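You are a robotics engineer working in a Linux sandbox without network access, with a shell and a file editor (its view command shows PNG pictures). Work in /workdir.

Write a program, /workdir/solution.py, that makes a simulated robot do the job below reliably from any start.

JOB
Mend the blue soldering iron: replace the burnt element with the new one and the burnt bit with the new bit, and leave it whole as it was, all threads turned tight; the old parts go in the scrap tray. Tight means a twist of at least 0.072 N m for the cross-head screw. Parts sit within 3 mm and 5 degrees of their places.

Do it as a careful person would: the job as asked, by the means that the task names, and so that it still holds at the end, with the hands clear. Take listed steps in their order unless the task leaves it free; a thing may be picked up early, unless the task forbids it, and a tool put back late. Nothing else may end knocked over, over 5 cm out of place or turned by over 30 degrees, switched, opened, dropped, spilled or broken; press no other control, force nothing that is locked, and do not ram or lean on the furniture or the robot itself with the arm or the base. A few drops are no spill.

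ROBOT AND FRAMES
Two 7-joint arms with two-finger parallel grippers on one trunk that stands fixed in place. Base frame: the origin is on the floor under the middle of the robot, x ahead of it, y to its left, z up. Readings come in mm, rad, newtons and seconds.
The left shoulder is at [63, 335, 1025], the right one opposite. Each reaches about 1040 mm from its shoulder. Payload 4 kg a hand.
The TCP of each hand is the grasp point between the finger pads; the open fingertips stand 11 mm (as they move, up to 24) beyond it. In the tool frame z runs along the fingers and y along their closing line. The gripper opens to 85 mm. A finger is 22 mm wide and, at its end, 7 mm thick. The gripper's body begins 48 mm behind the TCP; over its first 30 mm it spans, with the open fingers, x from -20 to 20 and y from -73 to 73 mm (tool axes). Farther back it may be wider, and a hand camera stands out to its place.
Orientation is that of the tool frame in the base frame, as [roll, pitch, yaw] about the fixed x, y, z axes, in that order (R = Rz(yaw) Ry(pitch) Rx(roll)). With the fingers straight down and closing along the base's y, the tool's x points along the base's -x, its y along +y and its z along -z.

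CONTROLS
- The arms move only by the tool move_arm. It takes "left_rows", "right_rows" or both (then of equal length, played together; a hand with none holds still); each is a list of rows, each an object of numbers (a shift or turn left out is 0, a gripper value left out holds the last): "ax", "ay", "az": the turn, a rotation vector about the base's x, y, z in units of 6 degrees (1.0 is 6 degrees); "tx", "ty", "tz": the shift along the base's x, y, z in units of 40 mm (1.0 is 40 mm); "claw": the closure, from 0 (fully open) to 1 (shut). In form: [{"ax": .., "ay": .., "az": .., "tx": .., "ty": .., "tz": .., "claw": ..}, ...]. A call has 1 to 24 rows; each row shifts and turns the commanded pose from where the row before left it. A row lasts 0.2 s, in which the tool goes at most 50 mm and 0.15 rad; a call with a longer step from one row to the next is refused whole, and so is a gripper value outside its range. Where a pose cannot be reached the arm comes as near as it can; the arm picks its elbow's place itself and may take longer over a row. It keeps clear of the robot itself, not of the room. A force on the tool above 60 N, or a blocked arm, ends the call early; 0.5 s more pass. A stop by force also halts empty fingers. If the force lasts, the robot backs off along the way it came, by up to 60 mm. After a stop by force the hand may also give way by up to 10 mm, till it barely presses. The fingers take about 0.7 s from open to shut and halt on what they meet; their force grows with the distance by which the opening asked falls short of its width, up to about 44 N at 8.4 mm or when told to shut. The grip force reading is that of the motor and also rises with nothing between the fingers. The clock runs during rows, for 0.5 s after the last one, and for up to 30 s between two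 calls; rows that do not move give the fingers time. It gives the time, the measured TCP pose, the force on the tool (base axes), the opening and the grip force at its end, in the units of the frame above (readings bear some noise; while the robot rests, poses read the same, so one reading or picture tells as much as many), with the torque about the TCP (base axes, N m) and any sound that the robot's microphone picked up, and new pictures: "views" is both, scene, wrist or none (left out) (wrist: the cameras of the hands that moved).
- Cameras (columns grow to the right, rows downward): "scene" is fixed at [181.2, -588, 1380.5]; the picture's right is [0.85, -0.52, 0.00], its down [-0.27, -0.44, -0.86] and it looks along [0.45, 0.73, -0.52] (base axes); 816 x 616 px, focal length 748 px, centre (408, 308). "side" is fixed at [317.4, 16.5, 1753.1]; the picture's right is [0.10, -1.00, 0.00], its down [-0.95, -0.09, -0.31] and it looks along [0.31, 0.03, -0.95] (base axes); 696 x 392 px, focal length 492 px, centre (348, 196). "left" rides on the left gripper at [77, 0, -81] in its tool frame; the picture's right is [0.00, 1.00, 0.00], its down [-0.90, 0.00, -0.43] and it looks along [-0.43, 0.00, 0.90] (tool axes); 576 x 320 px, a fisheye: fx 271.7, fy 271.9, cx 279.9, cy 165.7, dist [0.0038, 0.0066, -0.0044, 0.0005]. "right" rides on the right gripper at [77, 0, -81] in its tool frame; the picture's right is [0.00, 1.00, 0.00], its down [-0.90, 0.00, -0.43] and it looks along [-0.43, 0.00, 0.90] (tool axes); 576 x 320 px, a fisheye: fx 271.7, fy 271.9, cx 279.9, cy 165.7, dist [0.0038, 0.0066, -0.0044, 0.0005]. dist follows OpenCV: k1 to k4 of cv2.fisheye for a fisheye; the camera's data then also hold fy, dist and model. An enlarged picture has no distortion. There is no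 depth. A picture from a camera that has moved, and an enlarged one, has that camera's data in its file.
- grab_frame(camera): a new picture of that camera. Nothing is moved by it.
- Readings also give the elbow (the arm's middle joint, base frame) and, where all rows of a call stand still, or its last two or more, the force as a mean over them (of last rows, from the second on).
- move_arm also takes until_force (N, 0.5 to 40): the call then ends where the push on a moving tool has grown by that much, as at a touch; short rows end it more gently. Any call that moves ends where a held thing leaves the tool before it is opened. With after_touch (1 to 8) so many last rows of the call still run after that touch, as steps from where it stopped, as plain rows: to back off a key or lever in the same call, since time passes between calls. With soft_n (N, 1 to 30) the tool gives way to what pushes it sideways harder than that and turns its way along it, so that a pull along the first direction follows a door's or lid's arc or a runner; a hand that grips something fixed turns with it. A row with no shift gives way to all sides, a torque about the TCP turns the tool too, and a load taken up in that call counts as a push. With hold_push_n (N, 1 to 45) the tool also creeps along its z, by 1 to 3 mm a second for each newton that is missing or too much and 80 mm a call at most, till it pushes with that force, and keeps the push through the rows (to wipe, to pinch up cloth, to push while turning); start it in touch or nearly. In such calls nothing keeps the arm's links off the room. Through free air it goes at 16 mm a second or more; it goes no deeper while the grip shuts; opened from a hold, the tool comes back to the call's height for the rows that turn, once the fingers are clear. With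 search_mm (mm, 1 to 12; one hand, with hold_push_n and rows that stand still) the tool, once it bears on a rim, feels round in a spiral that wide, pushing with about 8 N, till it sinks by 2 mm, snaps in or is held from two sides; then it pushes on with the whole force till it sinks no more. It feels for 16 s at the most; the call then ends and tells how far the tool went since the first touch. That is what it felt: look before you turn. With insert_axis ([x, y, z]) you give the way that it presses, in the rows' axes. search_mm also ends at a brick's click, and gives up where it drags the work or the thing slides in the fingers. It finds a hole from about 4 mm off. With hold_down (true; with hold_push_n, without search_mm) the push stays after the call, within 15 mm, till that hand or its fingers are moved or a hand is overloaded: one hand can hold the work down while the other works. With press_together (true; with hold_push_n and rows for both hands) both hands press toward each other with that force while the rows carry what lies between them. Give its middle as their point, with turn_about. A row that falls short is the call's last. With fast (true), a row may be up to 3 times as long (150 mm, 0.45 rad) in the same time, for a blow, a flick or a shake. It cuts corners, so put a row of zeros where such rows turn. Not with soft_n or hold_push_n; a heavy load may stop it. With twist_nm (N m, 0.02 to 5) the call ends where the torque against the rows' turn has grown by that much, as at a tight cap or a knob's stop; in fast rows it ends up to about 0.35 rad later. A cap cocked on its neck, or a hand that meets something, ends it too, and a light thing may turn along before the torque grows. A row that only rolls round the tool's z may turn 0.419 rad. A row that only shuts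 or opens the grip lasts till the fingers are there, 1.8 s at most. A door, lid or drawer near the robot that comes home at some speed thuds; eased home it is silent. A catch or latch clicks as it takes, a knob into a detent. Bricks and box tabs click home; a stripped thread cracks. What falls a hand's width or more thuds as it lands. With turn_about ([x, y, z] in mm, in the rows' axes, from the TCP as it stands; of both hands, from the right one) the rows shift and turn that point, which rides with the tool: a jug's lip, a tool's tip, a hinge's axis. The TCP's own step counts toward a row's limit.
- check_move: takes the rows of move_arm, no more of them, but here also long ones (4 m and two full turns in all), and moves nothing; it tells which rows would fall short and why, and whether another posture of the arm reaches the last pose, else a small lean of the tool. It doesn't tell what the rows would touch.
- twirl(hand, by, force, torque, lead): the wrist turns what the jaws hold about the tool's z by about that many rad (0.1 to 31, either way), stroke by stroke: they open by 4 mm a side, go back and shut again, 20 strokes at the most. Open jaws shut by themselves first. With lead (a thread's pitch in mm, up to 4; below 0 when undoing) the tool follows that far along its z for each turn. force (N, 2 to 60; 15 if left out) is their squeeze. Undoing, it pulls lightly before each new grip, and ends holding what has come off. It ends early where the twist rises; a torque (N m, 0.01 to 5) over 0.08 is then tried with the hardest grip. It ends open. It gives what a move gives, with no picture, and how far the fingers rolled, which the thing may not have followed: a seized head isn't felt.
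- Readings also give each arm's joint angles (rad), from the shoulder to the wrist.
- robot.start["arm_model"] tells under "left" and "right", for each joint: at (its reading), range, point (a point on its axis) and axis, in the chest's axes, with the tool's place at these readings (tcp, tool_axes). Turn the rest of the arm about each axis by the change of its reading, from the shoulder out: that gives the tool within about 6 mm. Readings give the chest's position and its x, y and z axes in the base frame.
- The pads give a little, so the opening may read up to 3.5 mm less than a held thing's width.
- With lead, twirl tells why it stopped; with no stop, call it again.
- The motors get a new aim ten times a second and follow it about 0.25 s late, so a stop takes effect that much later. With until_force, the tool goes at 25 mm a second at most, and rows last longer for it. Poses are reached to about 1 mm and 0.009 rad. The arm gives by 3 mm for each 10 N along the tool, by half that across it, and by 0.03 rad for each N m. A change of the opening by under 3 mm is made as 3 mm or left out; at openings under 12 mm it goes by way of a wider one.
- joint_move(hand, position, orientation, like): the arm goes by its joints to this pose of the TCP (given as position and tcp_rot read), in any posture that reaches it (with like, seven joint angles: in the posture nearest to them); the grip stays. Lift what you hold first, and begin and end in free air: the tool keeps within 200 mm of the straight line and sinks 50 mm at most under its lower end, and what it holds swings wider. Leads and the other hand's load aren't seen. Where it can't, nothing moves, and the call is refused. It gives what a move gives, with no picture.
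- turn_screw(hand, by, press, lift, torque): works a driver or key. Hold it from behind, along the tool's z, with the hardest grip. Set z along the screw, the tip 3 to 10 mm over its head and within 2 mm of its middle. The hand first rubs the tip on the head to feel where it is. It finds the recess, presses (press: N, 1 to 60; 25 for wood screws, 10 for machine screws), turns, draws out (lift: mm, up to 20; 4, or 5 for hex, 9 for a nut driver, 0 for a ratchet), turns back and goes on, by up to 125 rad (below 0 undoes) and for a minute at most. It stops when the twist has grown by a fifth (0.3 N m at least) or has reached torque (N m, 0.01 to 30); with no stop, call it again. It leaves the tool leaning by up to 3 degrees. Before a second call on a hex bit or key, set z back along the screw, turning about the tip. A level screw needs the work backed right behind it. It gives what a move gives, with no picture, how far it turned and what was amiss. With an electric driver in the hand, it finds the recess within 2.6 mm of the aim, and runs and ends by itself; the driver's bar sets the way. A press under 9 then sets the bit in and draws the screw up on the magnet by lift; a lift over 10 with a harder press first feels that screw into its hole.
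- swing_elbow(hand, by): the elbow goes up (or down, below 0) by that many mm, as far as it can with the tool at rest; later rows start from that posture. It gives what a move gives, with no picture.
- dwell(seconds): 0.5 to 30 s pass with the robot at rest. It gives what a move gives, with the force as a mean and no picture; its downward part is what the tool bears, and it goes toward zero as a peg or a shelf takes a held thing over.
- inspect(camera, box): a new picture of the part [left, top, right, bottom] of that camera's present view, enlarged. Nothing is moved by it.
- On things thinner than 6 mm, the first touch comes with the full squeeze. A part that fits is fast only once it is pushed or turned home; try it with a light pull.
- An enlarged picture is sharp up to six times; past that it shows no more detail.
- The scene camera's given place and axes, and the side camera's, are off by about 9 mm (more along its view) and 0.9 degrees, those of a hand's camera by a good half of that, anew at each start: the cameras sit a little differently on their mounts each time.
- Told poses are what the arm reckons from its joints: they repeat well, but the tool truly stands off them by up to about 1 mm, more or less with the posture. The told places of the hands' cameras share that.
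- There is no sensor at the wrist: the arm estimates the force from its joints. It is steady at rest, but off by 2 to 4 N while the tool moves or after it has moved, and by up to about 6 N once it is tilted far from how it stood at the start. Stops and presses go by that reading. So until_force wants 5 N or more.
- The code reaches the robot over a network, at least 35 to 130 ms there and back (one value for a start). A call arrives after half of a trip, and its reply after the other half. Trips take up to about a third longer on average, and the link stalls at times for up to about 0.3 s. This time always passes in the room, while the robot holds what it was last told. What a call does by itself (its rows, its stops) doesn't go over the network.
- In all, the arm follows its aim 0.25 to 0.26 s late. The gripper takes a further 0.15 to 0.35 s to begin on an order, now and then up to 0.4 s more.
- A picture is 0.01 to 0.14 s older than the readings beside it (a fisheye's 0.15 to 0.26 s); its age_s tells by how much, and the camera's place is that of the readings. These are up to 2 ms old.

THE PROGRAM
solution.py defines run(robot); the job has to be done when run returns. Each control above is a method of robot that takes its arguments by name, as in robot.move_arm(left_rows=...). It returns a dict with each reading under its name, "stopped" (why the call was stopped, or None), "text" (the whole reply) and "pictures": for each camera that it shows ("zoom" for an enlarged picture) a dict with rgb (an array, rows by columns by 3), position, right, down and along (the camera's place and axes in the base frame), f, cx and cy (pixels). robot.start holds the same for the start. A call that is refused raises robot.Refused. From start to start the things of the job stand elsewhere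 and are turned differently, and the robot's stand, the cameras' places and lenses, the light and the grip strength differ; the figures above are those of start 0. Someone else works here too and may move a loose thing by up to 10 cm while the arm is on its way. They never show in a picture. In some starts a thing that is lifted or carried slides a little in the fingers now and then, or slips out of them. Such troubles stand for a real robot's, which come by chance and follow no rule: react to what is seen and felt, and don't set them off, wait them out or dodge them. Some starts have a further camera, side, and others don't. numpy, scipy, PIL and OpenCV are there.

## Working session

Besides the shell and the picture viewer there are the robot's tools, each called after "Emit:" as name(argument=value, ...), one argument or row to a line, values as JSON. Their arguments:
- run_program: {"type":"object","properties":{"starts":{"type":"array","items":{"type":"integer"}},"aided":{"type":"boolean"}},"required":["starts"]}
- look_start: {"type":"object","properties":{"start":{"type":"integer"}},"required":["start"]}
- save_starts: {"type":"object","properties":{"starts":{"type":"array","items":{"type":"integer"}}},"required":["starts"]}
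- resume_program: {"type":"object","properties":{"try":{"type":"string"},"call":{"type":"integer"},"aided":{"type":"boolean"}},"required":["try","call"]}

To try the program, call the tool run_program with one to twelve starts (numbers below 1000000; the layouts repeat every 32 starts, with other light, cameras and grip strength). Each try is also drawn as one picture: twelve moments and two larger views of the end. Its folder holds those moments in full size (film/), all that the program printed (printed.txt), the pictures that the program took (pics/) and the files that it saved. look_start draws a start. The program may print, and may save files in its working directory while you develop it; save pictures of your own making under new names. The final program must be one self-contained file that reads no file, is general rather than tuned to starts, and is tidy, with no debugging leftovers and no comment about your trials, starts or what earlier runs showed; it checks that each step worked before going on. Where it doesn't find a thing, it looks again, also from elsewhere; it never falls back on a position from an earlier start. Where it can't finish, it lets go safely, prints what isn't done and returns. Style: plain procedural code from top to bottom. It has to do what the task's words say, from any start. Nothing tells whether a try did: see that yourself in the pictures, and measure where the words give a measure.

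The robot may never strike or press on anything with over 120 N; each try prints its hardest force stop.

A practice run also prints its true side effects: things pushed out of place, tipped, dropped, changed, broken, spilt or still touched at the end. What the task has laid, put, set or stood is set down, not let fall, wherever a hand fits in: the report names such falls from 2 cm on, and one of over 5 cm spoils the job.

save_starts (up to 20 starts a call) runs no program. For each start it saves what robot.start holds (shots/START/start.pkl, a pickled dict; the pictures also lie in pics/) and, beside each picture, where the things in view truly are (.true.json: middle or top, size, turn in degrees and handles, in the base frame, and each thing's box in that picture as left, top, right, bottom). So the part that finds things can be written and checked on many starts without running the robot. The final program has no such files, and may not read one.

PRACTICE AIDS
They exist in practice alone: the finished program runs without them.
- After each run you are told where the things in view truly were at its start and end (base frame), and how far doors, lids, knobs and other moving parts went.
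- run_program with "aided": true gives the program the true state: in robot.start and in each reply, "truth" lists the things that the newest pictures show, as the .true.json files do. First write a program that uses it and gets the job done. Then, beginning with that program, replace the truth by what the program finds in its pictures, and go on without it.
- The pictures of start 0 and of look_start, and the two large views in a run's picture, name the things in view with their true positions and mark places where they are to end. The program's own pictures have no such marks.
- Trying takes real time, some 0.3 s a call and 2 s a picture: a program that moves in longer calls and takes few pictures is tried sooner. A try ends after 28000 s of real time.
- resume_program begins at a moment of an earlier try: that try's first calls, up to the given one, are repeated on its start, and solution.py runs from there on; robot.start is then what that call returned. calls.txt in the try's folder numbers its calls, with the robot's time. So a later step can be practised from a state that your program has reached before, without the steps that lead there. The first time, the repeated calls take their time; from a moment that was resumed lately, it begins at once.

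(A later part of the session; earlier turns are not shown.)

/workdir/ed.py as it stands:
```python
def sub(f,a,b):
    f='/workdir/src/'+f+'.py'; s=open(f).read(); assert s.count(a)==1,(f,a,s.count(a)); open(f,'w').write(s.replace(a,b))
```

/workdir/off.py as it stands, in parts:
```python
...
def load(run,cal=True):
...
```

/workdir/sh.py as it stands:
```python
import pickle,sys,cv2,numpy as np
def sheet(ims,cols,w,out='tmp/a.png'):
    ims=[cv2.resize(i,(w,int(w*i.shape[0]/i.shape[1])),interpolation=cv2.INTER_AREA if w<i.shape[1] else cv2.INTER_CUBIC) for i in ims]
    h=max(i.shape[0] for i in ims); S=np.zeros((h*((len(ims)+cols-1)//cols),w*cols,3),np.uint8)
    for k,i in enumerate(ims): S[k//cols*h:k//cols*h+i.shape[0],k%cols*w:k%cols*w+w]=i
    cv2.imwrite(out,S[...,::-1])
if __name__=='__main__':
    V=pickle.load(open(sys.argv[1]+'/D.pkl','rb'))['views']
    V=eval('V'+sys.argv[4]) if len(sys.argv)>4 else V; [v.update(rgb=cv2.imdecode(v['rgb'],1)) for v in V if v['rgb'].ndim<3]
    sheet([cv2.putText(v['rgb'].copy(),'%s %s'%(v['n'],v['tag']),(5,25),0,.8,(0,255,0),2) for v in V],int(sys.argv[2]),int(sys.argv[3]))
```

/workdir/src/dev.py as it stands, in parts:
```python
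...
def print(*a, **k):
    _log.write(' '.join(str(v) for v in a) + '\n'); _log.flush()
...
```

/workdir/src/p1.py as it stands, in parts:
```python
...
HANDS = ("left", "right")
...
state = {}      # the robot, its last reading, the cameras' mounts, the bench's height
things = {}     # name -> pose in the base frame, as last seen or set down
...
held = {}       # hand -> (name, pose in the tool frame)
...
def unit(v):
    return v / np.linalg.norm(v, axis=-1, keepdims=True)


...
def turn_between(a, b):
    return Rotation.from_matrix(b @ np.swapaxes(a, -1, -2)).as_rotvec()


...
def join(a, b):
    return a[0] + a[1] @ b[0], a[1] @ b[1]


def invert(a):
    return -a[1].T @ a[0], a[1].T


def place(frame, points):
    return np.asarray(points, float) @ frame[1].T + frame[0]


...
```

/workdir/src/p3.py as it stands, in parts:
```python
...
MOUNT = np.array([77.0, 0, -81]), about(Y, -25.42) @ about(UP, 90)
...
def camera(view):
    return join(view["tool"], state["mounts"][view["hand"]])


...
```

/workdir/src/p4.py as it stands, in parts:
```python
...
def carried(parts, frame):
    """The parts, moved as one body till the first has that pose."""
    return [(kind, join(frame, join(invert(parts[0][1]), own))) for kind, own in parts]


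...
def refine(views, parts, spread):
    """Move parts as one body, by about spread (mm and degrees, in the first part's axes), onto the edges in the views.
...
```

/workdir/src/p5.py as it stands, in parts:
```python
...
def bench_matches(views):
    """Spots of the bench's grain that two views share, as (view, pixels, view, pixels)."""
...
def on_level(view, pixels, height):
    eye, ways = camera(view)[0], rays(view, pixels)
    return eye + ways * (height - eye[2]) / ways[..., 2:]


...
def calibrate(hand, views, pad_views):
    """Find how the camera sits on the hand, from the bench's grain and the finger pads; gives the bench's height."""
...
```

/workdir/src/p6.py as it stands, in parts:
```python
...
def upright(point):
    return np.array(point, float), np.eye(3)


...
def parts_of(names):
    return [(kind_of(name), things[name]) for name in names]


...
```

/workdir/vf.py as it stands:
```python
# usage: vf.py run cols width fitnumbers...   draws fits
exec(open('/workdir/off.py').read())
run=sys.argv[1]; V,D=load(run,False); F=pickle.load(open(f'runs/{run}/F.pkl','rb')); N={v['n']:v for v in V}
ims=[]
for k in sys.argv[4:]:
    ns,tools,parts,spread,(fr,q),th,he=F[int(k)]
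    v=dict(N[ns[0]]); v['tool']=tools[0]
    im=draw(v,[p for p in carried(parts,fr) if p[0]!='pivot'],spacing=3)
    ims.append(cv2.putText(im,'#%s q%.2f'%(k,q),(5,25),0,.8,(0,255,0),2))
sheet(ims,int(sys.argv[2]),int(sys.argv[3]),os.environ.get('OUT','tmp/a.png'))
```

```bash
cd /workdir && awk '/=== step 11/{p=1} p' runs/027_start3/log.txt | grep "fit#\|watch\|Trouble\|spun\|stroke\|STOP" | sed 's/  */ /g' | cut -c1-150
```

```text
 fit#230 v [707] ['driver'] q 0.58 d [ 0.73 2.27 -0.84] [ 0.45 0.71 -0. ]
 fit#231 v [715] ['pivot', 'driver'] q 0.66 d [0.72 0.33 2.8 ] [ 0.01 0.3 -0.07]
 fit#232 v [715] ['pivot', 'driver'] q 0.63 d [-1.98 0.08 7.93] [ 0. -4.37 -0.01]
 fit#233 v [718] ['driver'] q 0.62 d [ 3.22 0.99 -0.8 ] [0.03 0.55 0. ]
 fit#234 v [732] ['iron', 'element'] q 0.72 d [ 1.18 -0.53 -1.35] [-0. 0. -0.15]
 fit#235 v [734] ['iron', 'element'] q 0.70 d [-0.94 -0.34 0.76] [ 0. 0. -0.06]
 fit#236 v [735] ['iron', 'element'] q 0.72 d [ 0.2 0.05 -0.7 ] [-0. 0. -0.01]
 fit#237 v [736] ['screw'] q 0.48 d [-0.21 0.07 0.01] [-0.1 -0.25 0. ]
 fit#238 v [736] ['pivot', 'driver'] q 0.48 d [-0.71 0. 1.03] [-0. -0.6 -0. ]
 fit#239 v [736] ['pivot', 'driver'] q 0.47 d [-0.75 0. 1.04] [-0. -0.58 -0. ]
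 watch -> 4.69 tip [ -2.56 -0.99 162.32] grip [-0.77 -0.48 1.33]
 fit#240 v [739] ['iron', 'element'] q 0.70 d [-0.21 0.18 0.96] [0. 0. 0.78]
 fit#241 v [740] ['screw'] q 0.08 d [ 0. -0.01 -0.02] [ 0. -0.02 0. ]
 fit#242 v [740] ['pivot', 'driver'] q 0.57 d [0.41 0. 0.19] [-0. 0.45 0. ]
 fit#243 v [740] ['pivot', 'driver'] q 0.56 d [0.37 0. 0.19] [-0. 0.47 -0. ]
 fit#244 v [741] ['screw'] q 0.07 d [ 0.01 -0. -0. ] [-0. -0.01 0. ]
 fit#245 v [741] ['pivot', 'driver'] q 0.57 d [-0.07 0. -0.02] [-0. 0.04 -0. ]
 fit#246 v [741] ['pivot', 'driver'] q 0.58 d [-0.07 0. -0.03] [-0. 0.04 -0. ]
 fit#247 v [742] ['screw'] q 0.08 d [ 0. -0. -0.] [-0. -0.02 0. ]
 fit#248 v [742] ['pivot', 'driver'] q 0.58 d [0.01 0. 0.02] [-0. -0.01 -0. ]
 fit#249 v [742] ['pivot', 'driver'] q 0.57 d [0.03 0. 0.02] [-0. -0.02 -0. ]
 watch(name, seen[0])
 File "solution.py", line 1185, in watch
Trouble in tightening the screws: the first screw or the driver's tip is not seen
 fit#250 v [752] ['pivot', 'driver'] q 0.49 d [-0.15 0.38 -0.64] [-0.03 -0.2 -0. ]
 fit#251 v [752] ['pivot', 'driver'] q 0.57 d [-1.26 0.78 0.96] [ 0.18 0.08 -0.01]
 fit#252 v [754] ['driver'] q 0.58 d [-1.38 0.55 -3.03] [ 0.2 -0.21 -0. ]
 fit#253 v [765] ['pivot', 'driver'] q 0.60 d [0.1 0.26 0.26] [ 0.02 -0.02 0.16]
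 fit#254 v [765] ['pivot', 'driver'] q 0.66 d [ 0.33 0.37 -0.06] [0.02 0.11 0.11]
 STOP 767 move_arm stopped in row 12 (right hand): TOUCH
 fit#255 v [773] ['driver'] q 0.59 d [0.99 1.89 2.01] [0.08 2.76 0. ]
 fit#256 v [782] ['pivot', 'driver'] q 0.61 d [1.33 0.48 2.55] [0.03 0.18 0.25]
 fit#257 v [782] ['pivot', 'driver'] q 0.64 d [-1.03 0.12 7. ] [-0.03 -3.34 0.52]
 fit#258 v [786] ['driver'] q 0.35 d [ 1.33 2.47 -0.21] [0.58 0.12 0. ]
 fit#259 v [802] ['iron', 'element'] q 0.31 d [-1.26 -0.12 -0.16] [-0. 0. -0.05]
 fit#260 v [804] ['iron', 'element'] q 0.30 d [ 0.83 -0.69 1.6 ] [ 0. -0. 0.]
Trouble in tightening the screws: the iron is not seen
 fit#261 v [813] ['pivot', 'driver'] q 0.28 d [-0.93 -0. 0.16] [-0.1 0.02 -0. ]
 fit#262 v [813] ['pivot', 'driver'] q 0.56 d [ 1.89 0.21 -0.71] [ 0.23 -7.33 0.03]
 fit#263 v [815] ['driver'] q 0.56 d [ 0.84 -0.38 -0.16] [ 0.14 0.12 -0. ]
 fit#264 v [825] ['pivot', 'driver'] q 0.55 d [ 1.23 -0.06 0.89] [-0. 0.54 -0.23]
 fit#265 v [825] ['pivot', 'driver'] q 0.69 d [-0.06 0.14 3.6 ] [-0.01 2.76 -0.4 ]
 fit#266 v [827] ['pivot', 'driver'] q 0.64 d [-0.07 0.01 0.11] [-0. 0.16 -0.01]
 fit#267 v [827] ['pivot', 'driver'] q 0.53 d [-0.9 -0.19 1.95] [ 0. -2.56 -0.27]
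 STOP 829 move_arm stopped in row 12 (right hand): TOUCH
 fit#268 v [835] ['driver'] q 0.63 d [2.53 1.71 1.34] [0.17 1.67 0.01]
 fit#269 v [845] ['pivot', 'driver'] q 0.51 d [1.91 0.5 1.7 ] [0.02 0.09 0.45]
 fit#270 v [845] ['pivot', 'driver'] q 0.64 d [-1. 0.35 7.42] [-0.01 -2.66 0.55]
 fit#271 v [848] ['driver'] q 0.39 d [-0.24 3.17 0.38] [ 0.69 -0.17 -0. ]
 fit#272 v [861] ['iron', 'element'] q 0.35 d [-1.45 0.63 -0.23] [-0. -0. -0.05]
 fit#273 v [863] ['iron', 'element'] q 0.31 d [ 0.51 -0.63 1.55] [ 0. -0. -0.]
Trouble in tightening the screws: the iron is not seen
 fit#274 v [875] ['pivot', 'driver'] q 0.48 d [-2.66 -0.04 -1.08] [ 0.34 0.56 -0.02]
 fit#275 v [875] ['pivot', 'driver'] q 0.62 d [-4.11 -0.12 -0.19] [ 0.31 5.71 -0.03]
 fit#276 v [877] ['driver'] q 0.63 d [0.76 0.42 0.5 ] [ 0.17 0.02 -0. ]
 fit#277 v [887] ['pivot', 'driver'] q 0.68 d [ 0.03 0.06 -0.04] [0. 0.63 0.03]
 fit#278 v [887] ['pivot', 'driver'] q 0.67 d [ 0.08 0.06 -0.05] [0.01 1.26 0.06]
 STOP 889 move_arm stopped in row 12 (right hand): TOUCH
```

```bash
cd /workdir && python vf.py 027_start3 4 400 236 237 240 241 259 260 272 273 && echo ok
```

```text
ok
```

View /workdir/tmp/a.png

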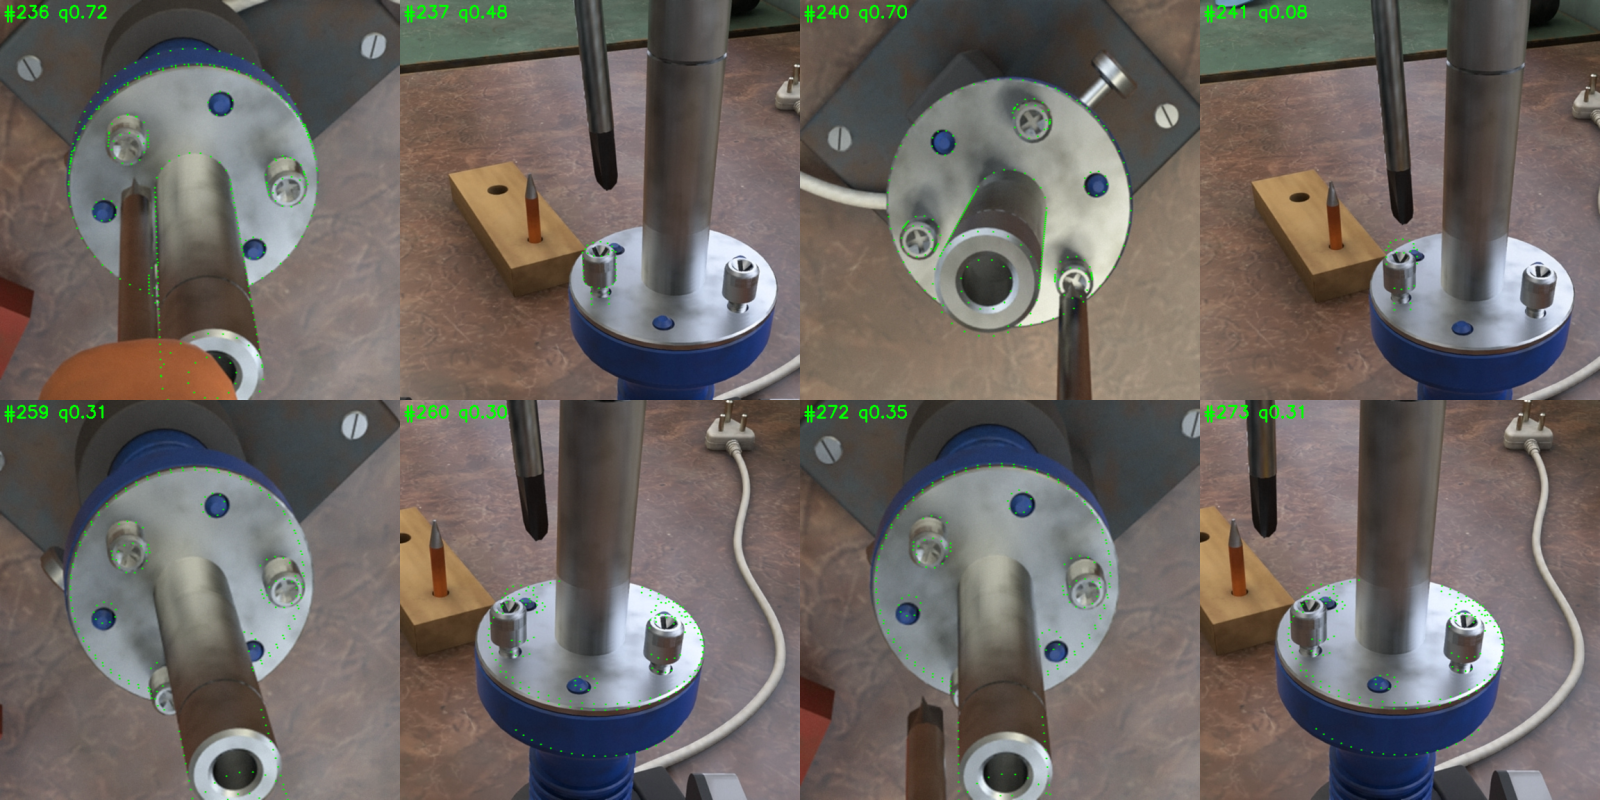

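```bash
cd /workdir && python - <<'EOF'
from ed import sub
sub('p4','''    return [(kind, join(frame, join(invert(parts[0][1]), own))) for kind, own in parts]''','''    return [(parts[0][0], frame)] + [(kind, join(frame, join(invert(parts[0][1]), own))) for kind, own in parts[1:]]''')
EOF
cat > t_aim.py <<'EOF'
exec(open('/workdir/off.py').read())
for p in ('p7','p8','p9'): exec(open(f'/workdir/src/{p}.py').read())
run=sys.argv[1]; V,D=load(run,False); F=pickle.load(open(f'runs/{run}/F.pkl','rb')); N={v['n']:v for v in V}
R=D['things']['iron'][1]; print('non-orthonormal', np.abs(R@R.T-np.eye(3)).max())
for k in eval(sys.argv[2]):
    # k: number of the right hand's iron fit
    print('---',k)
    x0=None
    for j in range(k-1,k+15):
        ns,tools,parts,spread,(fr,q),th,he=F[j]; v=dict(N[ns[0]]); v['tool']=tools[0]
        things.clear(); things.update(th); held.clear()
        if parts[0][0]=='iron':
            out='iron %s %s q%.2f'%(v['hand'],fr[0],q)
            if v['hand']=='left' and j>k:
                things['driver']=he['left'][1]
                P=[('pivot',join(v['tool'],upright((0,0,16)))),('driver',he['left'][1])]
                g,r=refine([v],P,(0.3,1,0.01,0.7,1.5,0)); d=carried(P,g)[1][1]
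                out+='  left sees tip %s (model %s) q%.2f toolx %s'%(place(invert(v['tool']),place(d,(0,0,204))),place(invert(v['tool']),place(he['left'][1],(0,0,204))),r,v['tool'][1][:,0])
            if v['hand']=='right': out+=' view dir %s'%unit(fr[0]-camera(v)[0])
            print(j,out)
        elif parts[0][0]=='pivot' and F[j-1][2][0][0]=='screw':
            d=carried(parts,fr)[1][1]; tool=join(parts[0][1],upright((0,0,-16)))
            print(j,'  watch tip base',place(d,(0,0,204)),'tool',place(invert(tool),place(d,(0,0,204))),'axis pt',place(tool,(0,0,161.5)),'toolx',tool[1][:,0],'screw',F[j-1][4][0][0])
EOF
python t_aim.py 027_start3 "[]"; python t_aim.py 027_start1 "[11,51,79]"; python t_aim.py 027_start5 "[11,107,175]"
```

```text
non-orthonormal 0.1240083719125391
non-orthonormal 6.961708987063275e-11
--- 11
10 iron left [575.   119.77 882.11] q0.83
11 iron right [574.76 118.85 882.32] q0.78 view dir [-0.02  0.81 -0.59]
12 iron left [575.22 119.56 881.84] q0.83  left sees tip [ -2.08   0.14 161.21] (model [  1.35  -0.37 161.22]) q0.68 toolx [-0.82 -0.57 -0.  ]
14   watch tip base [555.37 122.72 908.75] tool [ -3.47  -0.35 161.75] axis pt [552.32 121.03 909.  ] toolx [-0.82 -0.57 -0.  ] screw [553.12 119.58 872.31]
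16 iron left [575.32 119.33 882.02] q0.81  left sees tip [ -2.35   0.23 161.53] (model [ -3.64  -0.78 161.5 ]) q0.53 toolx [ 0.82  0.57 -0.  ]
18   watch tip base [553.83 121.08 902.72] tool [ -1.97  -0.35 162.78] axis pt [555.65 121.91 904.  ] toolx [0.82 0.57 0.  ] screw [553.23 119.48 872.39]
21   watch tip base [551.95 120.87 902.93] tool [ -1.97   0.31 162.78] axis pt [553.34 119.43 904.2 ] toolx [ 0.57 -0.82 -0.  ] screw [553.18 119.49 872.44]
24   watch tip base [553.42 122.15 903.36] tool [ -3.8    0.31 162.64] axis pt [550.49 119.73 904.5 ] toolx [-0.82 -0.57  0.  ] screw [553.22 119.46 872.36]
--- 51
50 iron left [575.15 119.49 881.67] q0.85
51 iron right [574.81 119.08 882.35] q0.81 view dir [-0.03  0.81 -0.59]
52 iron left [575.38 119.45 882.06] q0.86  left sees tip [ -0.92   0.47 161.12] (model [  0.68  -0.26 161.12]) q0.64 toolx [-0.99 -0.17 -0.  ]
54   watch tip base [556.76 120.97 912.15] tool [ -3.5   -0.26 160.75] axis pt [553.27 120.64 911.4 ] toolx [-0.99 -0.17 -0.  ] screw [553.3  119.46 875.9 ]
56 iron left [575.39 119.46 882.68] q0.87  left sees tip [ -2.86   0.54 160.66] (model [ -3.61  -0.37 160.65]) q0.16 toolx [ 0.98  0.17 -0.01]
58   watch tip base [555.96 119.63 906.2 ] tool [ -1.87  -0.26 161.81] axis pt [557.85 119.71 906.5 ] toolx [ 0.98  0.17 -0.  ] screw [553.37 119.44 876.17]
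61   watch tip base [554.41 118.61 906.1 ] tool [ -1.87  -0.27 161.81] axis pt [554.47 116.72 906.4 ] toolx [ 0.17 -0.98 -0.  ] screw [553.35 119.45 876.19]
64   watch tip base [556.01 119.74 907.04] tool [ -3.16  -0.27 160.46] axis pt [552.85 119.45 906.  ] toolx [-0.98 -0.18  0.  ] screw [553.34 119.44 876.18]
--- 79
78 iron left [575.1  119.31 882.31] q0.81
79 iron right [574.47 119.22 882.41] q0.84 view dir [ 0.34  0.76 -0.56]
80 iron left [575.3  119.6  881.96] q0.79  left sees tip [ -7.16  -0.78 161.64] (model [ -7.11  -0.16 161.65]) q0.61 toolx [-1.    0.08 -0.  ]
82   watch tip base [585.77 100.55 909.82] tool [ -8.33  -0.27 161.17] axis pt [577.48 101.49 909.5 ] toolx [-1.    0.08  0.  ] screw [586.26 100.58 872.64]
84 iron left [575.25 119.18 882.36] q0.86  left sees tip [ -6.83  -0.62 160.99] (model [ -8.1   -0.44 160.93]) q0.68 toolx [ 1.   -0.08 -0.  ]
86   watch tip base [586.74  99.49 904.33] tool [ -7.14  -0.27 160.88] axis pt [593.83  98.65 903.7 ] toolx [ 1.   -0.08 -0.  ] screw [586.26 100.31 872.89]
89   watch tip base [587.23  99.47 905.13] tool [ -7.14  -1.   160.88] axis pt [585.67  92.44 904.5 ] toolx [-0.08 -1.   -0.  ] screw [586.23 100.33 872.94]
92   watch tip base [587.68  98.91 904.85] tool [ -7.79  -1.   161.25] axis pt [579.99 100.53 904.6 ] toolx [-1.    0.08  0.  ] screw [586.25 100.29 872.92]
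non-orthonormal 4.7127940763447285e-05
--- 11
10 iron left [625.25 -29.58 880.75] q0.85
11 iron right [623.9  -30.34 881.79] q0.76 view dir [ 0.36  0.74 -0.57]
12 iron left [625.62 -29.47 880.3 ] q0.85  left sees tip [ -0.64  -0.36 161.24] (model [  1.75  -2.16 161.22]) q0.60 toolx [-0.99 -0.09 -0.08]
14   watch tip base [607.04 -28.13 908.61] tool [ -5.33  -1.42 160.62] axis pt [601.7  -27.24 907.27] toolx [-0.99 -0.09 -0.07] screw [603.57 -29.43 870.84]
16 iron left [624.95 -29.6  879.48] q0.84  left sees tip [ -4.48  -0.5  160.51] (model [ -6.01  -1.4  160.45]) q0.38 toolx [0.99 0.09 0.06]
18   watch tip base [605.92 -27.97 901.06] tool [ -2.88  -1.42 162.41] axis pt [608.85 -29.08 902.22] toolx [0.99 0.09 0.06] screw [603.21 -29.5  870.42]
21   watch tip base [604.45 -28.98 900.17] tool [ -2.89  -0.57 162.42] axis pt [604.07 -31.86 901.2 ] toolx [ 0.09 -0.99  0.05] screw [603.26 -29.51 870.44]
24   watch tip base [606.38 -29.31 901.49] tool [ -5.17  -0.57 161.94] axis pt [601.16 -29.21 901.54] toolx [-0.99 -0.09 -0.07] screw [603.24 -29.5  870.45]
--- 107
106 iron left [625.57 -29.43 880.38] q0.77
107 iron right [623.95 -30.34 881.92] q0.79 view dir [ 0.31  0.76 -0.56]
108 iron left [625.47 -29.68 880.53] q0.77  left sees tip [ -2.56  -0.42 161.58] (model [ -2.27  -0.58 161.59]) q0.58 toolx [-0.98  0.09 -0.16]
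110   watch tip base [634.66 -48.   908.64] tool [ -3.69  -0.2  162.25] axis pt [630.94 -47.47 908.79] toolx [-0.98  0.09 -0.16] screw [636.5 -48.7 871.2]
112 iron left [624.85 -29.46 880.77] q0.83  left sees tip [ -2.54  -0.52 162.14] (model [ -4.28   0.32 162.1 ]) q0.68 toolx [ 0.98 -0.09  0.16]
114   watch tip base [637.97 -47.98 902.87] tool [ -1.5   -0.2  161.13] axis pt [639.48 -48.32 902.75] toolx [ 0.98 -0.09  0.16] screw [636.16 -48.6  871.43]
117   watch tip base [638.34 -47.79 903.09] tool [ -1.5   -0.21 161.13] axis pt [638.05 -49.27 902.71] toolx [-0.09 -1.    0.01] screw [636.12 -48.62 871.42]
120   watch tip base [640.   -47.26 903.53] tool [ -3.49  -0.21 161.75] axis pt [636.54 -46.75 903.24] toolx [-0.98  0.08 -0.15] screw [636.16 -48.63 871.41]
--- 175
174 iron left [625.43 -29.39 878.99] q0.82
175 iron right [624.62 -29.57 881.11] q0.77 view dir [ 0.78 -0.09 -0.62]
176 iron left [626.06 -28.73 878.13] q0.69  left sees tip [ -4.95  -0.12 163.95] (model [ -4.68   0.6  163.96]) q0.42 toolx [-0.42 -0.91  0.02]
178   watch tip base [634.55  -8.46 904.59] tool [ -5.97   0.22 163.93] axis pt [631.89 -13.76 907.13] toolx [-0.42 -0.91  0.02] screw [637.19  -9.61 868.64]
180 iron left [624.99 -30.04 880.24] q0.82  left sees tip [ -2.94  -0.05 164.22] (model [ -6.24  -0.83 164.12]) q0.58 toolx [ 0.43  0.9  -0.02]
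182   watch tip base [635.01  -6.03 900.72] tool [ -3.94   0.22 163.12] axis pt [636.3   -2.25 902.23] toolx [ 0.43  0.9  -0.02] screw [636.67 -10.33 869.71]
185   watch tip base [634.9   -6.23 900.71] tool [ -3.95  -0.75 163.12] axis pt [637.9   -8.42 902.93] toolx [ 0.9  -0.42  0.15] screw [636.66 -10.31 869.73]
188   watch tip base [635.93  -5.41 899.87] tool [ -5.94  -0.75 164.03] axis pt [632.4  -10.28 902.35] toolx [-0.42 -0.91  0.02] screw [636.68 -10.33 869.79]
```

```bash
cd /workdir && cat > t_aim2.py <<'EOF'
exec(open('/workdir/off.py').read())
for p in ('p7','p8','p9'): exec(open(f'/workdir/src/{p}.py').read())
run=sys.argv[1]; V,D=load(run,False); F=pickle.load(open(f'runs/{run}/F.pkl','rb')); N={v['n']:v for v in V}
for k in eval(sys.argv[2]):
    print('---',k)
    for j in range(k-1,k+15):
        ns,tools,parts,spread,(fr,q),th,he=F[j]; v=dict(N[ns[0]]); v['tool']=tools[0]
        things.clear(); things.update(th); held.clear(); things['driver']=he['left'][1]
        if parts[0][0]=='iron':
            g,r=refine([v],carried(parts,fr),(1,1,1,1.5,1.5,0.3))
            print(j,'iron',v['hand'],fr[0],'q%.2f'%q,'free:',g[0],'axis deg',np.degrees(g[1][:2,2]),'q%.2f'%r)
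        elif parts[0][0]=='pivot' and F[j-1][2][0][0]=='screw':
            d=carried(parts,fr)[1][1]; del things['driver']
            P=[('pivot',join(d,upright((0,0,190)))),('driver',d)]
            g,r=refine([v],P,(1,1,1,2,2,0)); e=carried(P,g)[1][1]
            things['driver']=d
            g,r2=refine([v],parts_of([n for n in things if n in('iron','old element','new element')]),(1,1,1,1.5,1.5,0.3))
            print(j,'  tip',place(d,(0,0,204)),'free',place(e,(0,0,204))-place(d,(0,0,204)),'dir deg',np.degrees(d[1][:2,2]-e[1][:2,2]),'q%.2f %.2f'%(q,r),'| iron in this view',g[0]-things['iron'][0],np.degrees(g[1][:2,2]),'q%.2f'%r2)
EOF
python t_aim2.py 027_start1 "[11,79]"; python t_aim2.py 027_start5 "[11,107,175]"; python vf.py 027_start5 3 530 107 109 110 108 112 114
```

```text
--- 11
10 iron left [575.   119.77 882.11] q0.83 free: [575.02 119.77 882.04] axis deg [-0.42 -0.07] q0.89
11 iron right [574.76 118.85 882.32] q0.78 free: [574.72 118.9  882.28] axis deg [ 0.18 -0.26] q0.73
12 iron left [575.22 119.56 881.84] q0.83 free: [575.26 119.56 881.72] axis deg [-0.42 -0.17] q0.88
14   tip [555.37 122.72 908.75] free [ 0.04 -0.01 -0.01] dir deg [-0.07  0.07] q0.58 0.56 | iron in this view [-0.11 -0.09  0.05] [0.15 0.05] q0.70
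16 iron left [575.32 119.33 882.02] q0.81 free: [575.33 119.32 881.92] axis deg [0.23 0.29] q0.86
18   tip [553.83 121.08 902.72] free [-0.09 -0.09 -0.02] dir deg [0.21 0.17] q0.60 0.60 | iron in this view [-0.02 -0.05  0.03] [0.14 0.02] q0.70
21   tip [551.95 120.87 902.93] free [-0.14  0.13  0.16] dir deg [ 0.22 -0.04] q0.52 0.55 | iron in this view [-0.12  0.08  0.05] [0.18 0.04] q0.72
24   tip [553.42 122.15 903.36] free [-0.04 -0.05  0.  ] dir deg [0.08 0.16] q0.63 0.64 | iron in this view [-0.04 -0.06 -0.01] [0.15 0.04] q0.70
--- 79
78 iron left [575.1  119.31 882.31] q0.81 free: [575.12 119.3  882.22] axis deg [-0.35  0.03] q0.86
79 iron right [574.47 119.22 882.41] q0.84 free: [574.42 119.18 882.34] axis deg [-0.01 -0.33] q0.75
80 iron left [575.3  119.6  881.96] q0.79 free: [575.33 119.6  881.81] axis deg [-0.34 -0.06] q0.85
82   tip [585.77 100.55 909.82] free [-0.07 -0.09  0.03] dir deg [0.13 0.16] q0.51 0.51 | iron in this view [-0.11  0.06 -0.14] [-0.03 -0.37] q0.75
84 iron left [575.25 119.18 882.36] q0.86 free: [575.2  119.17 882.23] axis deg [ 0.53 -0.1 ] q0.90
86   tip [586.74  99.49 904.33] free [-0.07  0.04  0.  ] dir deg [ 0.13 -0.11] q0.53 0.54 | iron in this view [-0.11 -0.04 -0.12] [-0.04 -0.36] q0.74
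89   tip [587.23  99.47 905.13] free [-0.07 -0.04 -0.03] dir deg [0.13 0.02] q0.56 0.55 | iron in this view [-0.07  0.04 -0.1 ] [-0.04 -0.38] q0.75
92   tip [587.68  98.91 904.85] free [-0.08 -0.04 -0.01] dir deg [0.13 0.01] q0.57 0.58 | iron in this view [-0.11 -0.02 -0.14] [-0.04 -0.37] q0.75
--- 11
10 iron left [625.25 -29.58 880.75] q0.85 free: [625.35 -29.6  880.53] axis deg [-0.48  0.08] q0.87
11 iron right [623.9  -30.34 881.79] q0.76 free: [623.85 -30.35 881.94] axis deg [-0.02 -0.42] q0.76
12 iron left [625.62 -29.47 880.3 ] q0.85 free: [625.65 -29.47 880.22] axis deg [-0.09  0.  ] q0.85
14   tip [607.04 -28.13 908.61] free [ 0.05 -0.01  0.01] dir deg [-0.1   0.13] q0.55 0.55 | iron in this view [-0.05  0.07  0.15] [-0.   -0.43] q0.77
16 iron left [624.95 -29.6  879.48] q0.84 free: [624.94 -29.63 879.63] axis deg [0.08 0.06] q0.84
18   tip [605.92 -27.97 901.06] free [-0.15 -0.11 -0.1 ] dir deg [0.35 0.19] q0.61 0.63 | iron in this view [-0.06  0.07  0.15] [-0.01 -0.46] q0.78
21   tip [604.45 -28.98 900.17] free [-0.04  0.17  0.15] dir deg [ 0.17 -0.06] q0.53 0.56 | iron in this view [-0.05  0.06  0.19] [-0.01 -0.44] q0.78
24   tip [606.38 -29.31 901.49] free [-0.03 -0.02 -0.01] dir deg [0.12 0.15] q0.62 0.61 | iron in this view [-0.03  0.11  0.14] [-0.02 -0.47] q0.77
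--- 107
106 iron left [625.57 -29.43 880.38] q0.77 free: [625.63 -29.4  880.22] axis deg [-0.43 -0.08] q0.81
107 iron right [623.95 -30.34 881.92] q0.79 free: [623.86 -30.49 881.89] axis deg [ 0.06 -0.36] q0.74
108 iron left [625.47 -29.68 880.53] q0.77 free: [625.52 -29.65 880.37] axis deg [-0.45 -0.1 ] q0.82
110   tip [634.66 -48.   908.64] free [ 0.01 -0.    0.  ] dir deg [-0.04 -0.04] q0.48 0.48 | iron in this view [-0.05 -0.03 -0.1 ] [ 0.04 -0.4 ] q0.73
112 iron left [624.85 -29.46 880.77] q0.83 free: [624.85 -29.45 880.71] axis deg [ 0.28 -0.16] q0.87
114   tip [637.97 -47.98 902.87] free [-0.05 -0.02  0.03] dir deg [ 0.05 -0.03] q0.49 0.49 | iron in this view [-0.06  0.09  0.02] [-0.04 -0.64] q0.78
117   tip [638.34 -47.79 903.09] free [-0.05  0.12  0.27] dir deg [0.13 0.06] q0.53 0.51 | iron in this view [-0.12  0.04 -0.1 ] [ 0.05 -0.41] q0.76
120   tip [640.   -47.26 903.53] free [-0.1  -0.09 -0.01] dir deg [0.19 0.18] q0.57 0.54 | iron in this view [-0.07 -0.04 -0.05] [ 0.03 -0.42] q0.76
--- 175
174 iron left [625.43 -29.39 878.99] q0.82 free: [625.43 -29.36 879.28] axis deg [-0.14 -0.06] q0.83
175 iron right [624.62 -29.57 881.11] q0.77 free: [624.46 -29.52 881.28] axis deg [-0.25 -0.17] q0.75
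176 iron left [626.06 -28.73 878.13] q0.69 free: [626.07 -28.69 878.24] axis deg [-0.39 -0.2 ] q0.74
178   tip [634.55  -8.46 904.59] free [-0.   -0.05 -0.02] dir deg [0.   0.09] q0.57 0.57 | iron in this view [-0.03  0.04  0.07] [-0.3  -0.14] q0.79
180 iron left [624.99 -30.04 880.24] q0.82 free: [624.98 -29.97 880.51] axis deg [0.08 0.01] q0.82
182   tip [635.01  -6.03 900.72] free [-0.02 -0.04  0.02] dir deg [0.01 0.07] q0.63 0.63 | iron in this view [-0.17 -0.06  0.05] [-0.3  -0.13] q0.81
185   tip [634.9   -6.23 900.71] free [-0.37 -0.07 -0.6 ] dir deg [ 0.06 -0.01] q0.52 0.62 | iron in this view [-0.13 -0.04  0.11] [-0.29 -0.13] q0.80
188   tip [635.93  -5.41 899.87] free [-0.06 -0.01 -0.01] dir deg [0.02 0.02] q0.62 0.63 | iron in this view [-0.27 -0.05  0.1 ] [-0.27 -0.14] q0.80
```

View /workdir/tmp/a.png

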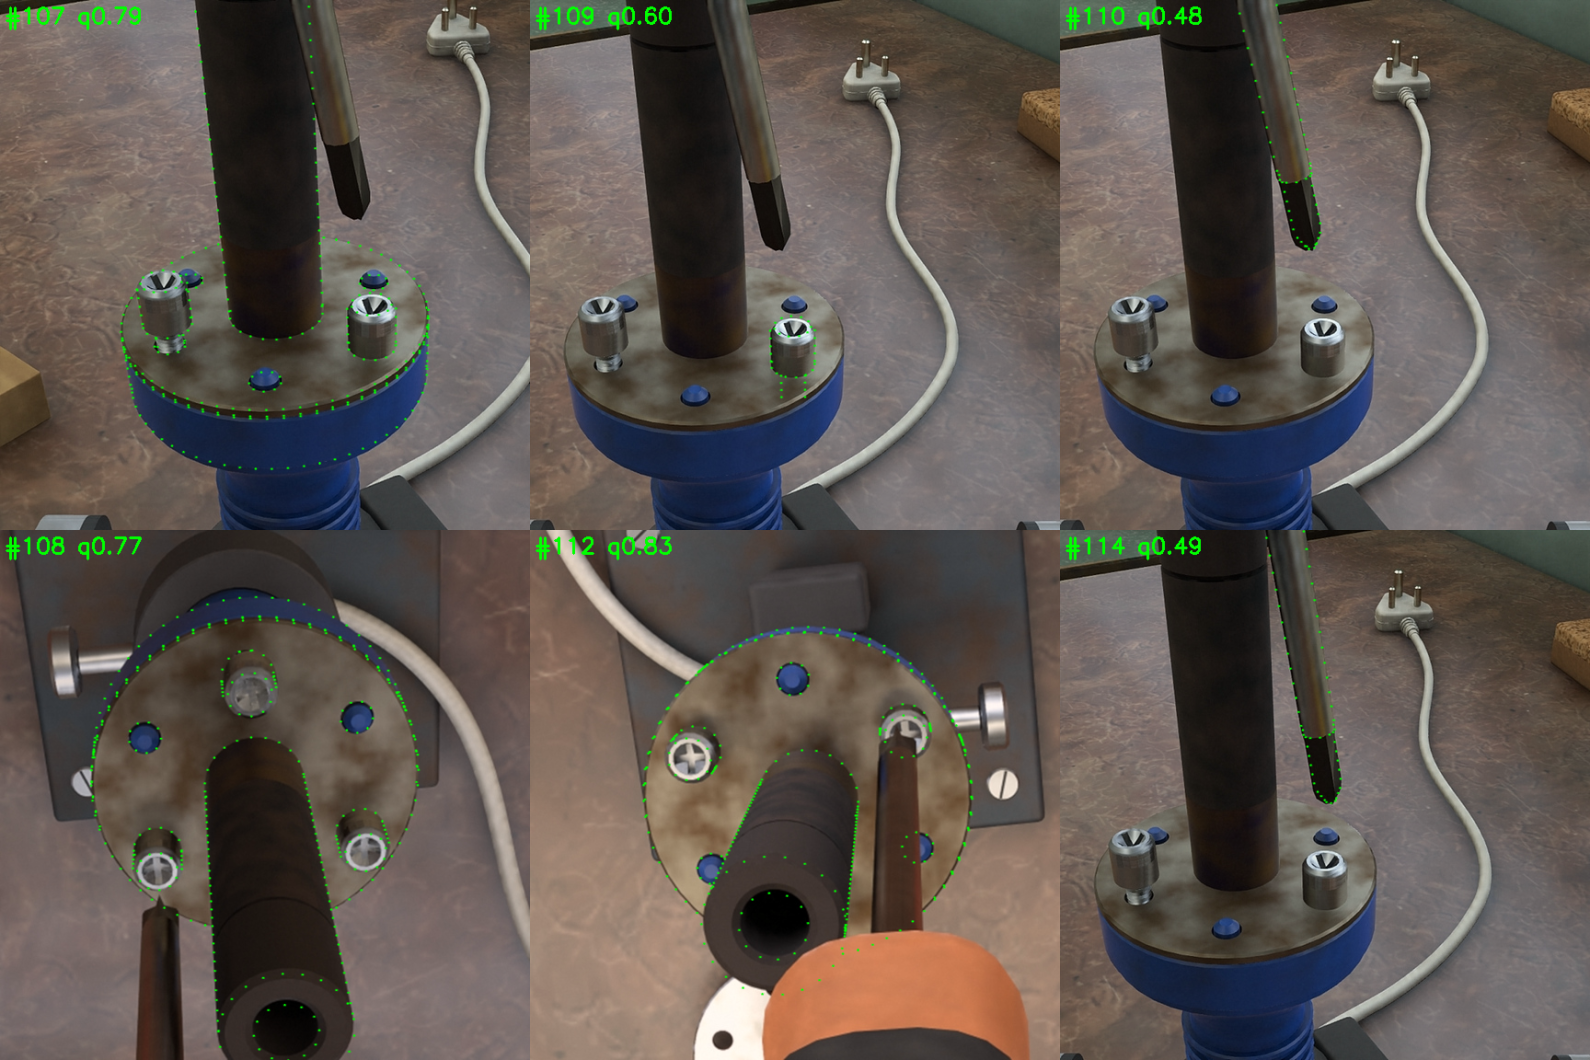

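```bash
cd /workdir && ls runs/027_start5/pics | head -3; cat runs/027_start5/pics/$(ls runs/027_start5/pics | grep json | sed -n 40p); echo; cat > t_tool.py <<'EOF'
exec(open('/workdir/off.py').read())
run=sys.argv[1]; V,D=load(run,False)
M=D['moves']; ns=np.array([m[0] for m in M])
for v in V[int(sys.argv[2]):int(sys.argv[3])]:
    m=M[np.searchsorted(ns,v['n'])-1]; h=v['hand']; r=m[3]
    P=(np.array(r[h+'_position']),Rotation.from_euler('xyz',r[h+'_tcp_rot']).as_matrix())
    d=v['tool'][0]-P[0]; a=np.degrees(turn_between(P[1],v['tool'][1]))
    print(v['n'],m[0],m[1][:5],h,'base d',d,'rot',a,'| tool d',d@P[1],'rot',a@P[1])
EOF
python t_tool.py 027_start5 8 60
```

```text
000_left.json
000_left.png
000_right.json
{"position": [450.8, 141.0, 1040.3], "right": [-1.0, -0.0031, -0.0029], "down": [0.0011, 0.4612, -0.8873], "along": [0.004, -0.8873, -0.4612], "f": 516.4, "cx": 294.3, "cy": 327.8, "age_s": 0.172}
23 22 joint right base d [-0.28 -0.88  0.89] rot [0.   0.06 0.08] | tool d [ 0.07  0.81 -0.99] rot [ 0.05 -0.06 -0.06]
25 24 joint right base d [-0.66 -0.67  0.85] rot [ 0.04 -0.03  0.03] | tool d [-0.24  0.66 -1.05] rot [ 0.05  0.03 -0.01]
28 27 joint right base d [ 0.14 -0.87  0.85] rot [-0.11 -0.08  0.05] | tool d [-0.43  0.15 -1.14] rot [-0.05 -0.11 -0.08]
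30 29 joint right base d [-0.2  -0.64  1.07] rot [-0.03 -0.17  0.03] | tool d [-0.03 -0.67 -1.07] rot [-0.03 -0.17 -0.03]
32 31 joint right base d [ 0.23 -0.63  0.94] rot [-0.06  0.05  0.25] | tool d [-0.26  0.52 -1.  ] rot [ 0.05 -0.08 -0.24]
34 33 move_ right base d [-0.09 -0.82  1.05] rot [-0.11 -0.03  0.12] | tool d [-0.56  0.34 -1.16] rot [-0.06 -0.08 -0.14]
38 37 joint right base d [-0.68 -0.85  0.41] rot [ 0.05 -0.05  0.05] | tool d [-0.09 -0.52 -1.03] rot [ 0.02  0.06 -0.06]
48 47 joint right base d [-0.1   0.11  1.13] rot [ 0.03 -0.11  0.05] | tool d [-0.44  0.11 -1.05] rot [-0.05 -0.11 -0.04]
49 47 joint right base d [-0.2   0.21  1.12] rot [ 0.03 -0.11  0.05] | tool d [-0.34  0.22 -1.08] rot [-0.05 -0.11 -0.03]
54 53 move_ right base d [-0.24  0.25  1.75] rot [ 0.   -0.15  0.09] | tool d [-0.64  0.26 -1.64] rot [-0.04 -0.15 -0.08]
59 58 joint right base d [-0.16 -0.57  1.49] rot [-0.07 -0.09  0.09] | tool d [-0.62  0.21 -1.46] rot [-0.12 -0.   -0.08]
69 68 joint right base d [-0.03 -0.02  1.13] rot [ 0.06 -0.05  0.12] | tool d [-0.02  0.02 -1.13] rot [ 0.04 -0.06 -0.12]
72 71 joint left base d [ 0.84  1.01 -0.75] rot [ 0.11 -0.07  0.11] | tool d [-0.79 -0.84 -0.98] rot [ 0.12 -0.11  0.07]
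86 85 joint left base d [0.45 0.78 0.43] rot [-0.05 -0.1   0.17] | tool d [-0.59  0.68 -0.43] rot [ 0.03 -0.12 -0.16]
88 87 move_ right base d [-0.65 -0.62  0.65] rot [-0.09 -0.02  0.21] | tool d [ 0.47 -0.4  -0.92] rot [ 0.2  -0.08 -0.09]
89 87 move_ left base d [1.07 0.94 0.39] rot [-0.02 -0.16  0.1 ] | tool d [-1.17  0.82 -0.35] rot [ 0.03 -0.17 -0.1 ]
90 87 move_ right base d [-0.66 -0.62  0.65] rot [-0.09 -0.01  0.21] | tool d [ 0.47 -0.4  -0.92] rot [ 0.19 -0.08 -0.09]
93 92 move_ left base d [ 0.66  0.17 -0.14] rot [-0.04 -0.01  0.03] | tool d [ 0.66 -0.12  0.17] rot [-0.04  0.01 -0.03]
94 92 move_ right base d [-0.66 -0.72  0.65] rot [-0.1  -0.04  0.1 ] | tool d [ 0.46 -0.37 -1.01] rot [ 0.09 -0.08 -0.09]
96 95 move_ right base d [-0.65 -0.62  0.65] rot [-0.1  -0.04  0.09] | tool d [ 0.47 -0.4  -0.92] rot [ 0.08 -0.08 -0.09]
98 97 move_ right base d [-0.66 -0.62  0.65] rot [-0.11 -0.04  0.1 ] | tool d [ 0.47 -0.41 -0.93] rot [ 0.09 -0.09 -0.09]
106 105 move_ right base d [-0.66 -0.62  0.65] rot [-0.1  -0.04  0.1 ] | tool d [ 0.47 -0.41 -0.92] rot [ 0.09 -0.08 -0.09]
113 112 move_ right base d [-0.65 -0.62  0.65] rot [-0.1  -0.04  0.1 ] | tool d [ 0.47 -0.4  -0.92] rot [ 0.08 -0.08 -0.09]
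120 119 move_ right base d [-0.66 -0.62  0.65] rot [-0.09 -0.02  0.21] | tool d [ 0.47 -0.4  -0.92] rot [ 0.2  -0.08 -0.09]
130 129 joint left base d [ 0.75  1.34 -0.88] rot [ 0.12 -0.08 -0.01] | tool d [-0.92 -0.76 -1.31] rot [-0.01 -0.12  0.08]
132 131 joint right base d [-0.12  0.02  1.  ] rot [ 0.06 -0.11  0.11] | tool d [-0.12  0.12 -1.  ] rot [ 0.1  -0.05 -0.12]
142 141 joint right base d [-0.21  0.05  0.72] rot [ 0.08 -0.1   0.07] | tool d [-0.08  0.21 -0.71] rot [ 0.09 -0.08 -0.07]
145 144 joint left base d [ 0.97  0.8  -1.04] rot [ 0.05 -0.08  0.21] | tool d [-1.07 -0.97 -0.76] rot [ 0.22 -0.05  0.07]
158 157 joint left base d [0.31 0.26 0.75] rot [-0.06 -0.2   0.07] | tool d [-0.47  0.12 -0.7 ] rot [ 0.07 -0.2  -0.05]
160 159 move_ right base d [-0.51 -0.92  0.46] rot [-0.08 -0.03  0.06] | tool d [ 0.23 -0.17 -1.11] rot [ 0.04 -0.06 -0.07]
161 159 move_ left base d [0.39 0.35 0.8 ] rot [-0.1  -0.22  0.07] | tool d [-0.48  0.27 -0.78] rot [ 0.12 -0.22 -0.07]
162 159 move_ right base d [-0.51 -0.92  0.36] rot [-0.08 -0.03  0.06] | tool d [ 0.13 -0.17 -1.09] rot [ 0.04 -0.06 -0.07]
165 164 move_ left base d [ 0.56  0.28 -0.25] rot [-0.05  0.06  0.08] | tool d [ 0.56 -0.24  0.28] rot [-0.04 -0.06 -0.09]
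166 164 move_ right base d [-0.61 -0.92  0.36] rot [-0.08 -0.03  0.06] | tool d [ 0.13 -0.27 -1.12] rot [ 0.04 -0.06 -0.07]
168 167 move_ right base d [-0.51 -0.92  0.46] rot [-0.08 -0.03  0.06] | tool d [ 0.23 -0.17 -1.11] rot [ 0.04 -0.07 -0.07]
170 169 move_ right base d [-0.51 -1.02  0.36] rot [-0.08 -0.03  0.06] | tool d [ 0.12 -0.14 -1.18] rot [ 0.04 -0.06 -0.07]
177 176 move_ right base d [-0.51 -0.92  0.46] rot [-0.08 -0.03  0.06] | tool d [ 0.23 -0.17 -1.11] rot [ 0.04 -0.06 -0.07]
184 183 move_ right base d [-0.62 -0.91  0.46] rot [-0.08 -0.03  0.06] | tool d [ 0.23 -0.27 -1.14] rot [ 0.05 -0.06 -0.07]
192 191 move_ right base d [-0.61 -1.02  0.46] rot [-0.08 -0.03  0.05] | tool d [ 0.2  -0.23 -1.24] rot [ 0.04 -0.07 -0.07]
199 198 move_ right base d [-0.61 -0.92  0.36] rot [-0.08 -0.03  0.05] | tool d [ 0.12 -0.26 -1.13] rot [ 0.04 -0.07 -0.07]
207 206 move_ right base d [-0.62 -0.92  0.46] rot [-0.08 -0.03  0.06] | tool d [ 0.23 -0.27 -1.14] rot [ 0.05 -0.06 -0.07]
214 213 move_ right base d [-0.61 -1.02  0.46] rot [-0.08 -0.03  0.06] | tool d [ 0.21 -0.23 -1.24] rot [ 0.04 -0.06 -0.07]
223 222 move_ right base d [-0.52 -1.01  0.46] rot [-0.08 -0.03  0.06] | tool d [ 0.21 -0.14 -1.2 ] rot [ 0.05 -0.06 -0.07]
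232 231 joint left base d [ 0.62  1.6  -0.54] rot [ 0.05 -0.08  0.08] | tool d [-0.6  -0.62 -1.58] rot [ 0.09 -0.05  0.07]
234 233 joint right base d [-0.35 -0.37  0.96] rot [ 0.12 -0.03  0.13] | tool d [ 0.24  0.35 -1.  ] rot [ 0.01 -0.12 -0.13]
244 243 joint right base d [-0.39 -0.18  1.28] rot [ 0.14 -0.04  0.2 ] | tool d [ 0.14  0.39 -1.29] rot [ 0.04 -0.14 -0.2 ]
247 246 joint left base d [ 0.9   1.04 -0.59] rot [ 0.09 -0.05  0.1 ] | tool d [-0.61 -0.9  -1.02] rot [ 0.1  -0.09  0.05]
260 259 joint left base d [ 0.64  0.62 -0.06] rot [-0.06 -0.17  0.06] | tool d [-0.68  0.57  0.1 ] rot [ 0.06 -0.17 -0.04]
262 261 move_ right base d [-0.56 -0.72  0.52] rot [-0.12 -0.04  0.11] | tool d [ 0.33 -0.28 -0.95] rot [ 0.09 -0.1  -0.09]
263 261 move_ left base d [0.72 0.9  0.54] rot [-0.01 -0.18  0.06] | tool d [-0.84  0.8  -0.53] rot [ 0.02 -0.18 -0.06]
264 261 move_ right base d [-0.56 -0.72  0.52] rot [-0.12 -0.03  0.1 ] | tool d [ 0.33 -0.28 -0.96] rot [ 0.08 -0.1  -0.09]
267 266 move_ left base d [ 0.5   0.38 -0.08] rot [-0.01  0.03  0.02] | tool d [ 0.52 -0.35  0.09] rot [-0.01 -0.03 -0.02]
```

```bash
cd /workdir && cat > t_tool2.py <<'EOF'
exec(open('/workdir/off.py').read())
for run in sys.argv[1:]:
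    V,D=load(run,False); M=D['moves']; ns=np.array([m[0] for m in M])
    V=[v for v in V if v['tag']=='survey']
    for mode in ('camera','told'):
        if mode=='told':
            for v in V:
                r=M[np.searchsorted(ns,v['n'])-1][3]; h=v['hand']
                v['tool']=(np.array(r[h+'_position']),Rotation.from_euler('xyz',r[h+'_tcp_rot']).as_matrix())
        for h in HANDS:
            own=[v for v in V if v['hand']==h]; state['mounts']={k:MOUNT for k in HANDS}; state['bench']=745.
            z=calibrate(h,own[:5],own[5:7]); state['bench']=z
            pairs=bench_matches(own[:5]); res=np.vstack([on_level(a,p,z)-on_level(b,q,z) for a,p,b,q in pairs])
            m=state['mounts'][h]
            print(run,mode,h,'bench %.2f'%z,'rms %.2f'%np.sqrt((res**2).sum(1).mean()),'mount',m[0]-MOUNT[0],np.degrees(turn_between(MOUNT[1],m[1])))
EOF
python t_tool2.py 027_start0 027_start1 027_start3 027_start5
```

```text
027_start0 camera left bench 739.35 rms 0.64 mount [ 2.74 -6.2  -5.98] [ 0.59  0.13 -0.19]
027_start0 camera right bench 742.12 rms 0.94 mount [ 4.63 -2.47 -2.15] [-0.39 -0.1  -0.04]
027_start0 told left bench 739.79 rms 0.48 mount [ 2.95 -6.13 -6.03] [ 0.55  0.03 -0.12]
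027_start0 told right bench 741.52 rms 1.24 mount [ 4.71 -2.27 -1.97] [-0.38 -0.19  0.02]
027_start1 camera left bench 739.76 rms 0.46 mount [ 2.04 -4.8   5.  ] [-0.11 -0.28  0.11]
027_start1 camera right bench 740.39 rms 0.47 mount [  0.34  -2.04 -11.42] [ 0.45  0.07 -0.02]
027_start1 told left bench 738.86 rms 0.48 mount [ 2.17 -4.85  5.06] [-0.13 -0.39  0.07]
027_start1 told right bench 739.63 rms 0.62 mount [  0.54  -2.12 -11.56] [ 0.46 -0.03 -0.08]
027_start3 camera left bench 739.11 rms 0.57 mount [-2.91 -1.18 -4.29] [ 0.18 -0.21 -0.07]
027_start3 camera right bench 740.69 rms 0.56 mount [-2.25  6.02 -2.5 ] [-0.04 -0.32 -0.4 ]
027_start3 told left bench 739.53 rms 0.88 mount [-2.75 -1.27 -4.35] [ 0.17 -0.34 -0.1 ]
027_start3 told right bench 738.95 rms 0.53 mount [-2.1   6.14 -2.23] [-0.05 -0.44 -0.32]
027_start5 camera left bench 740.66 rms 0.57 mount [-4.59  1.34  3.66] [-0.36  0.11  0.63]
027_start5 camera right bench 740.54 rms 0.55 mount [ 1.15  3.15 -4.2 ] [ 0.04  0.54 -0.1 ]
027_start5 told left bench 741.13 rms 0.60 mount [-4.5   1.61  3.54] [-0.42 -0.01  0.84]
027_start5 told right bench 740.96 rms 0.78 mount [ 1.38  3.04 -4.35] [ 0.05  0.42 -0.17]
```

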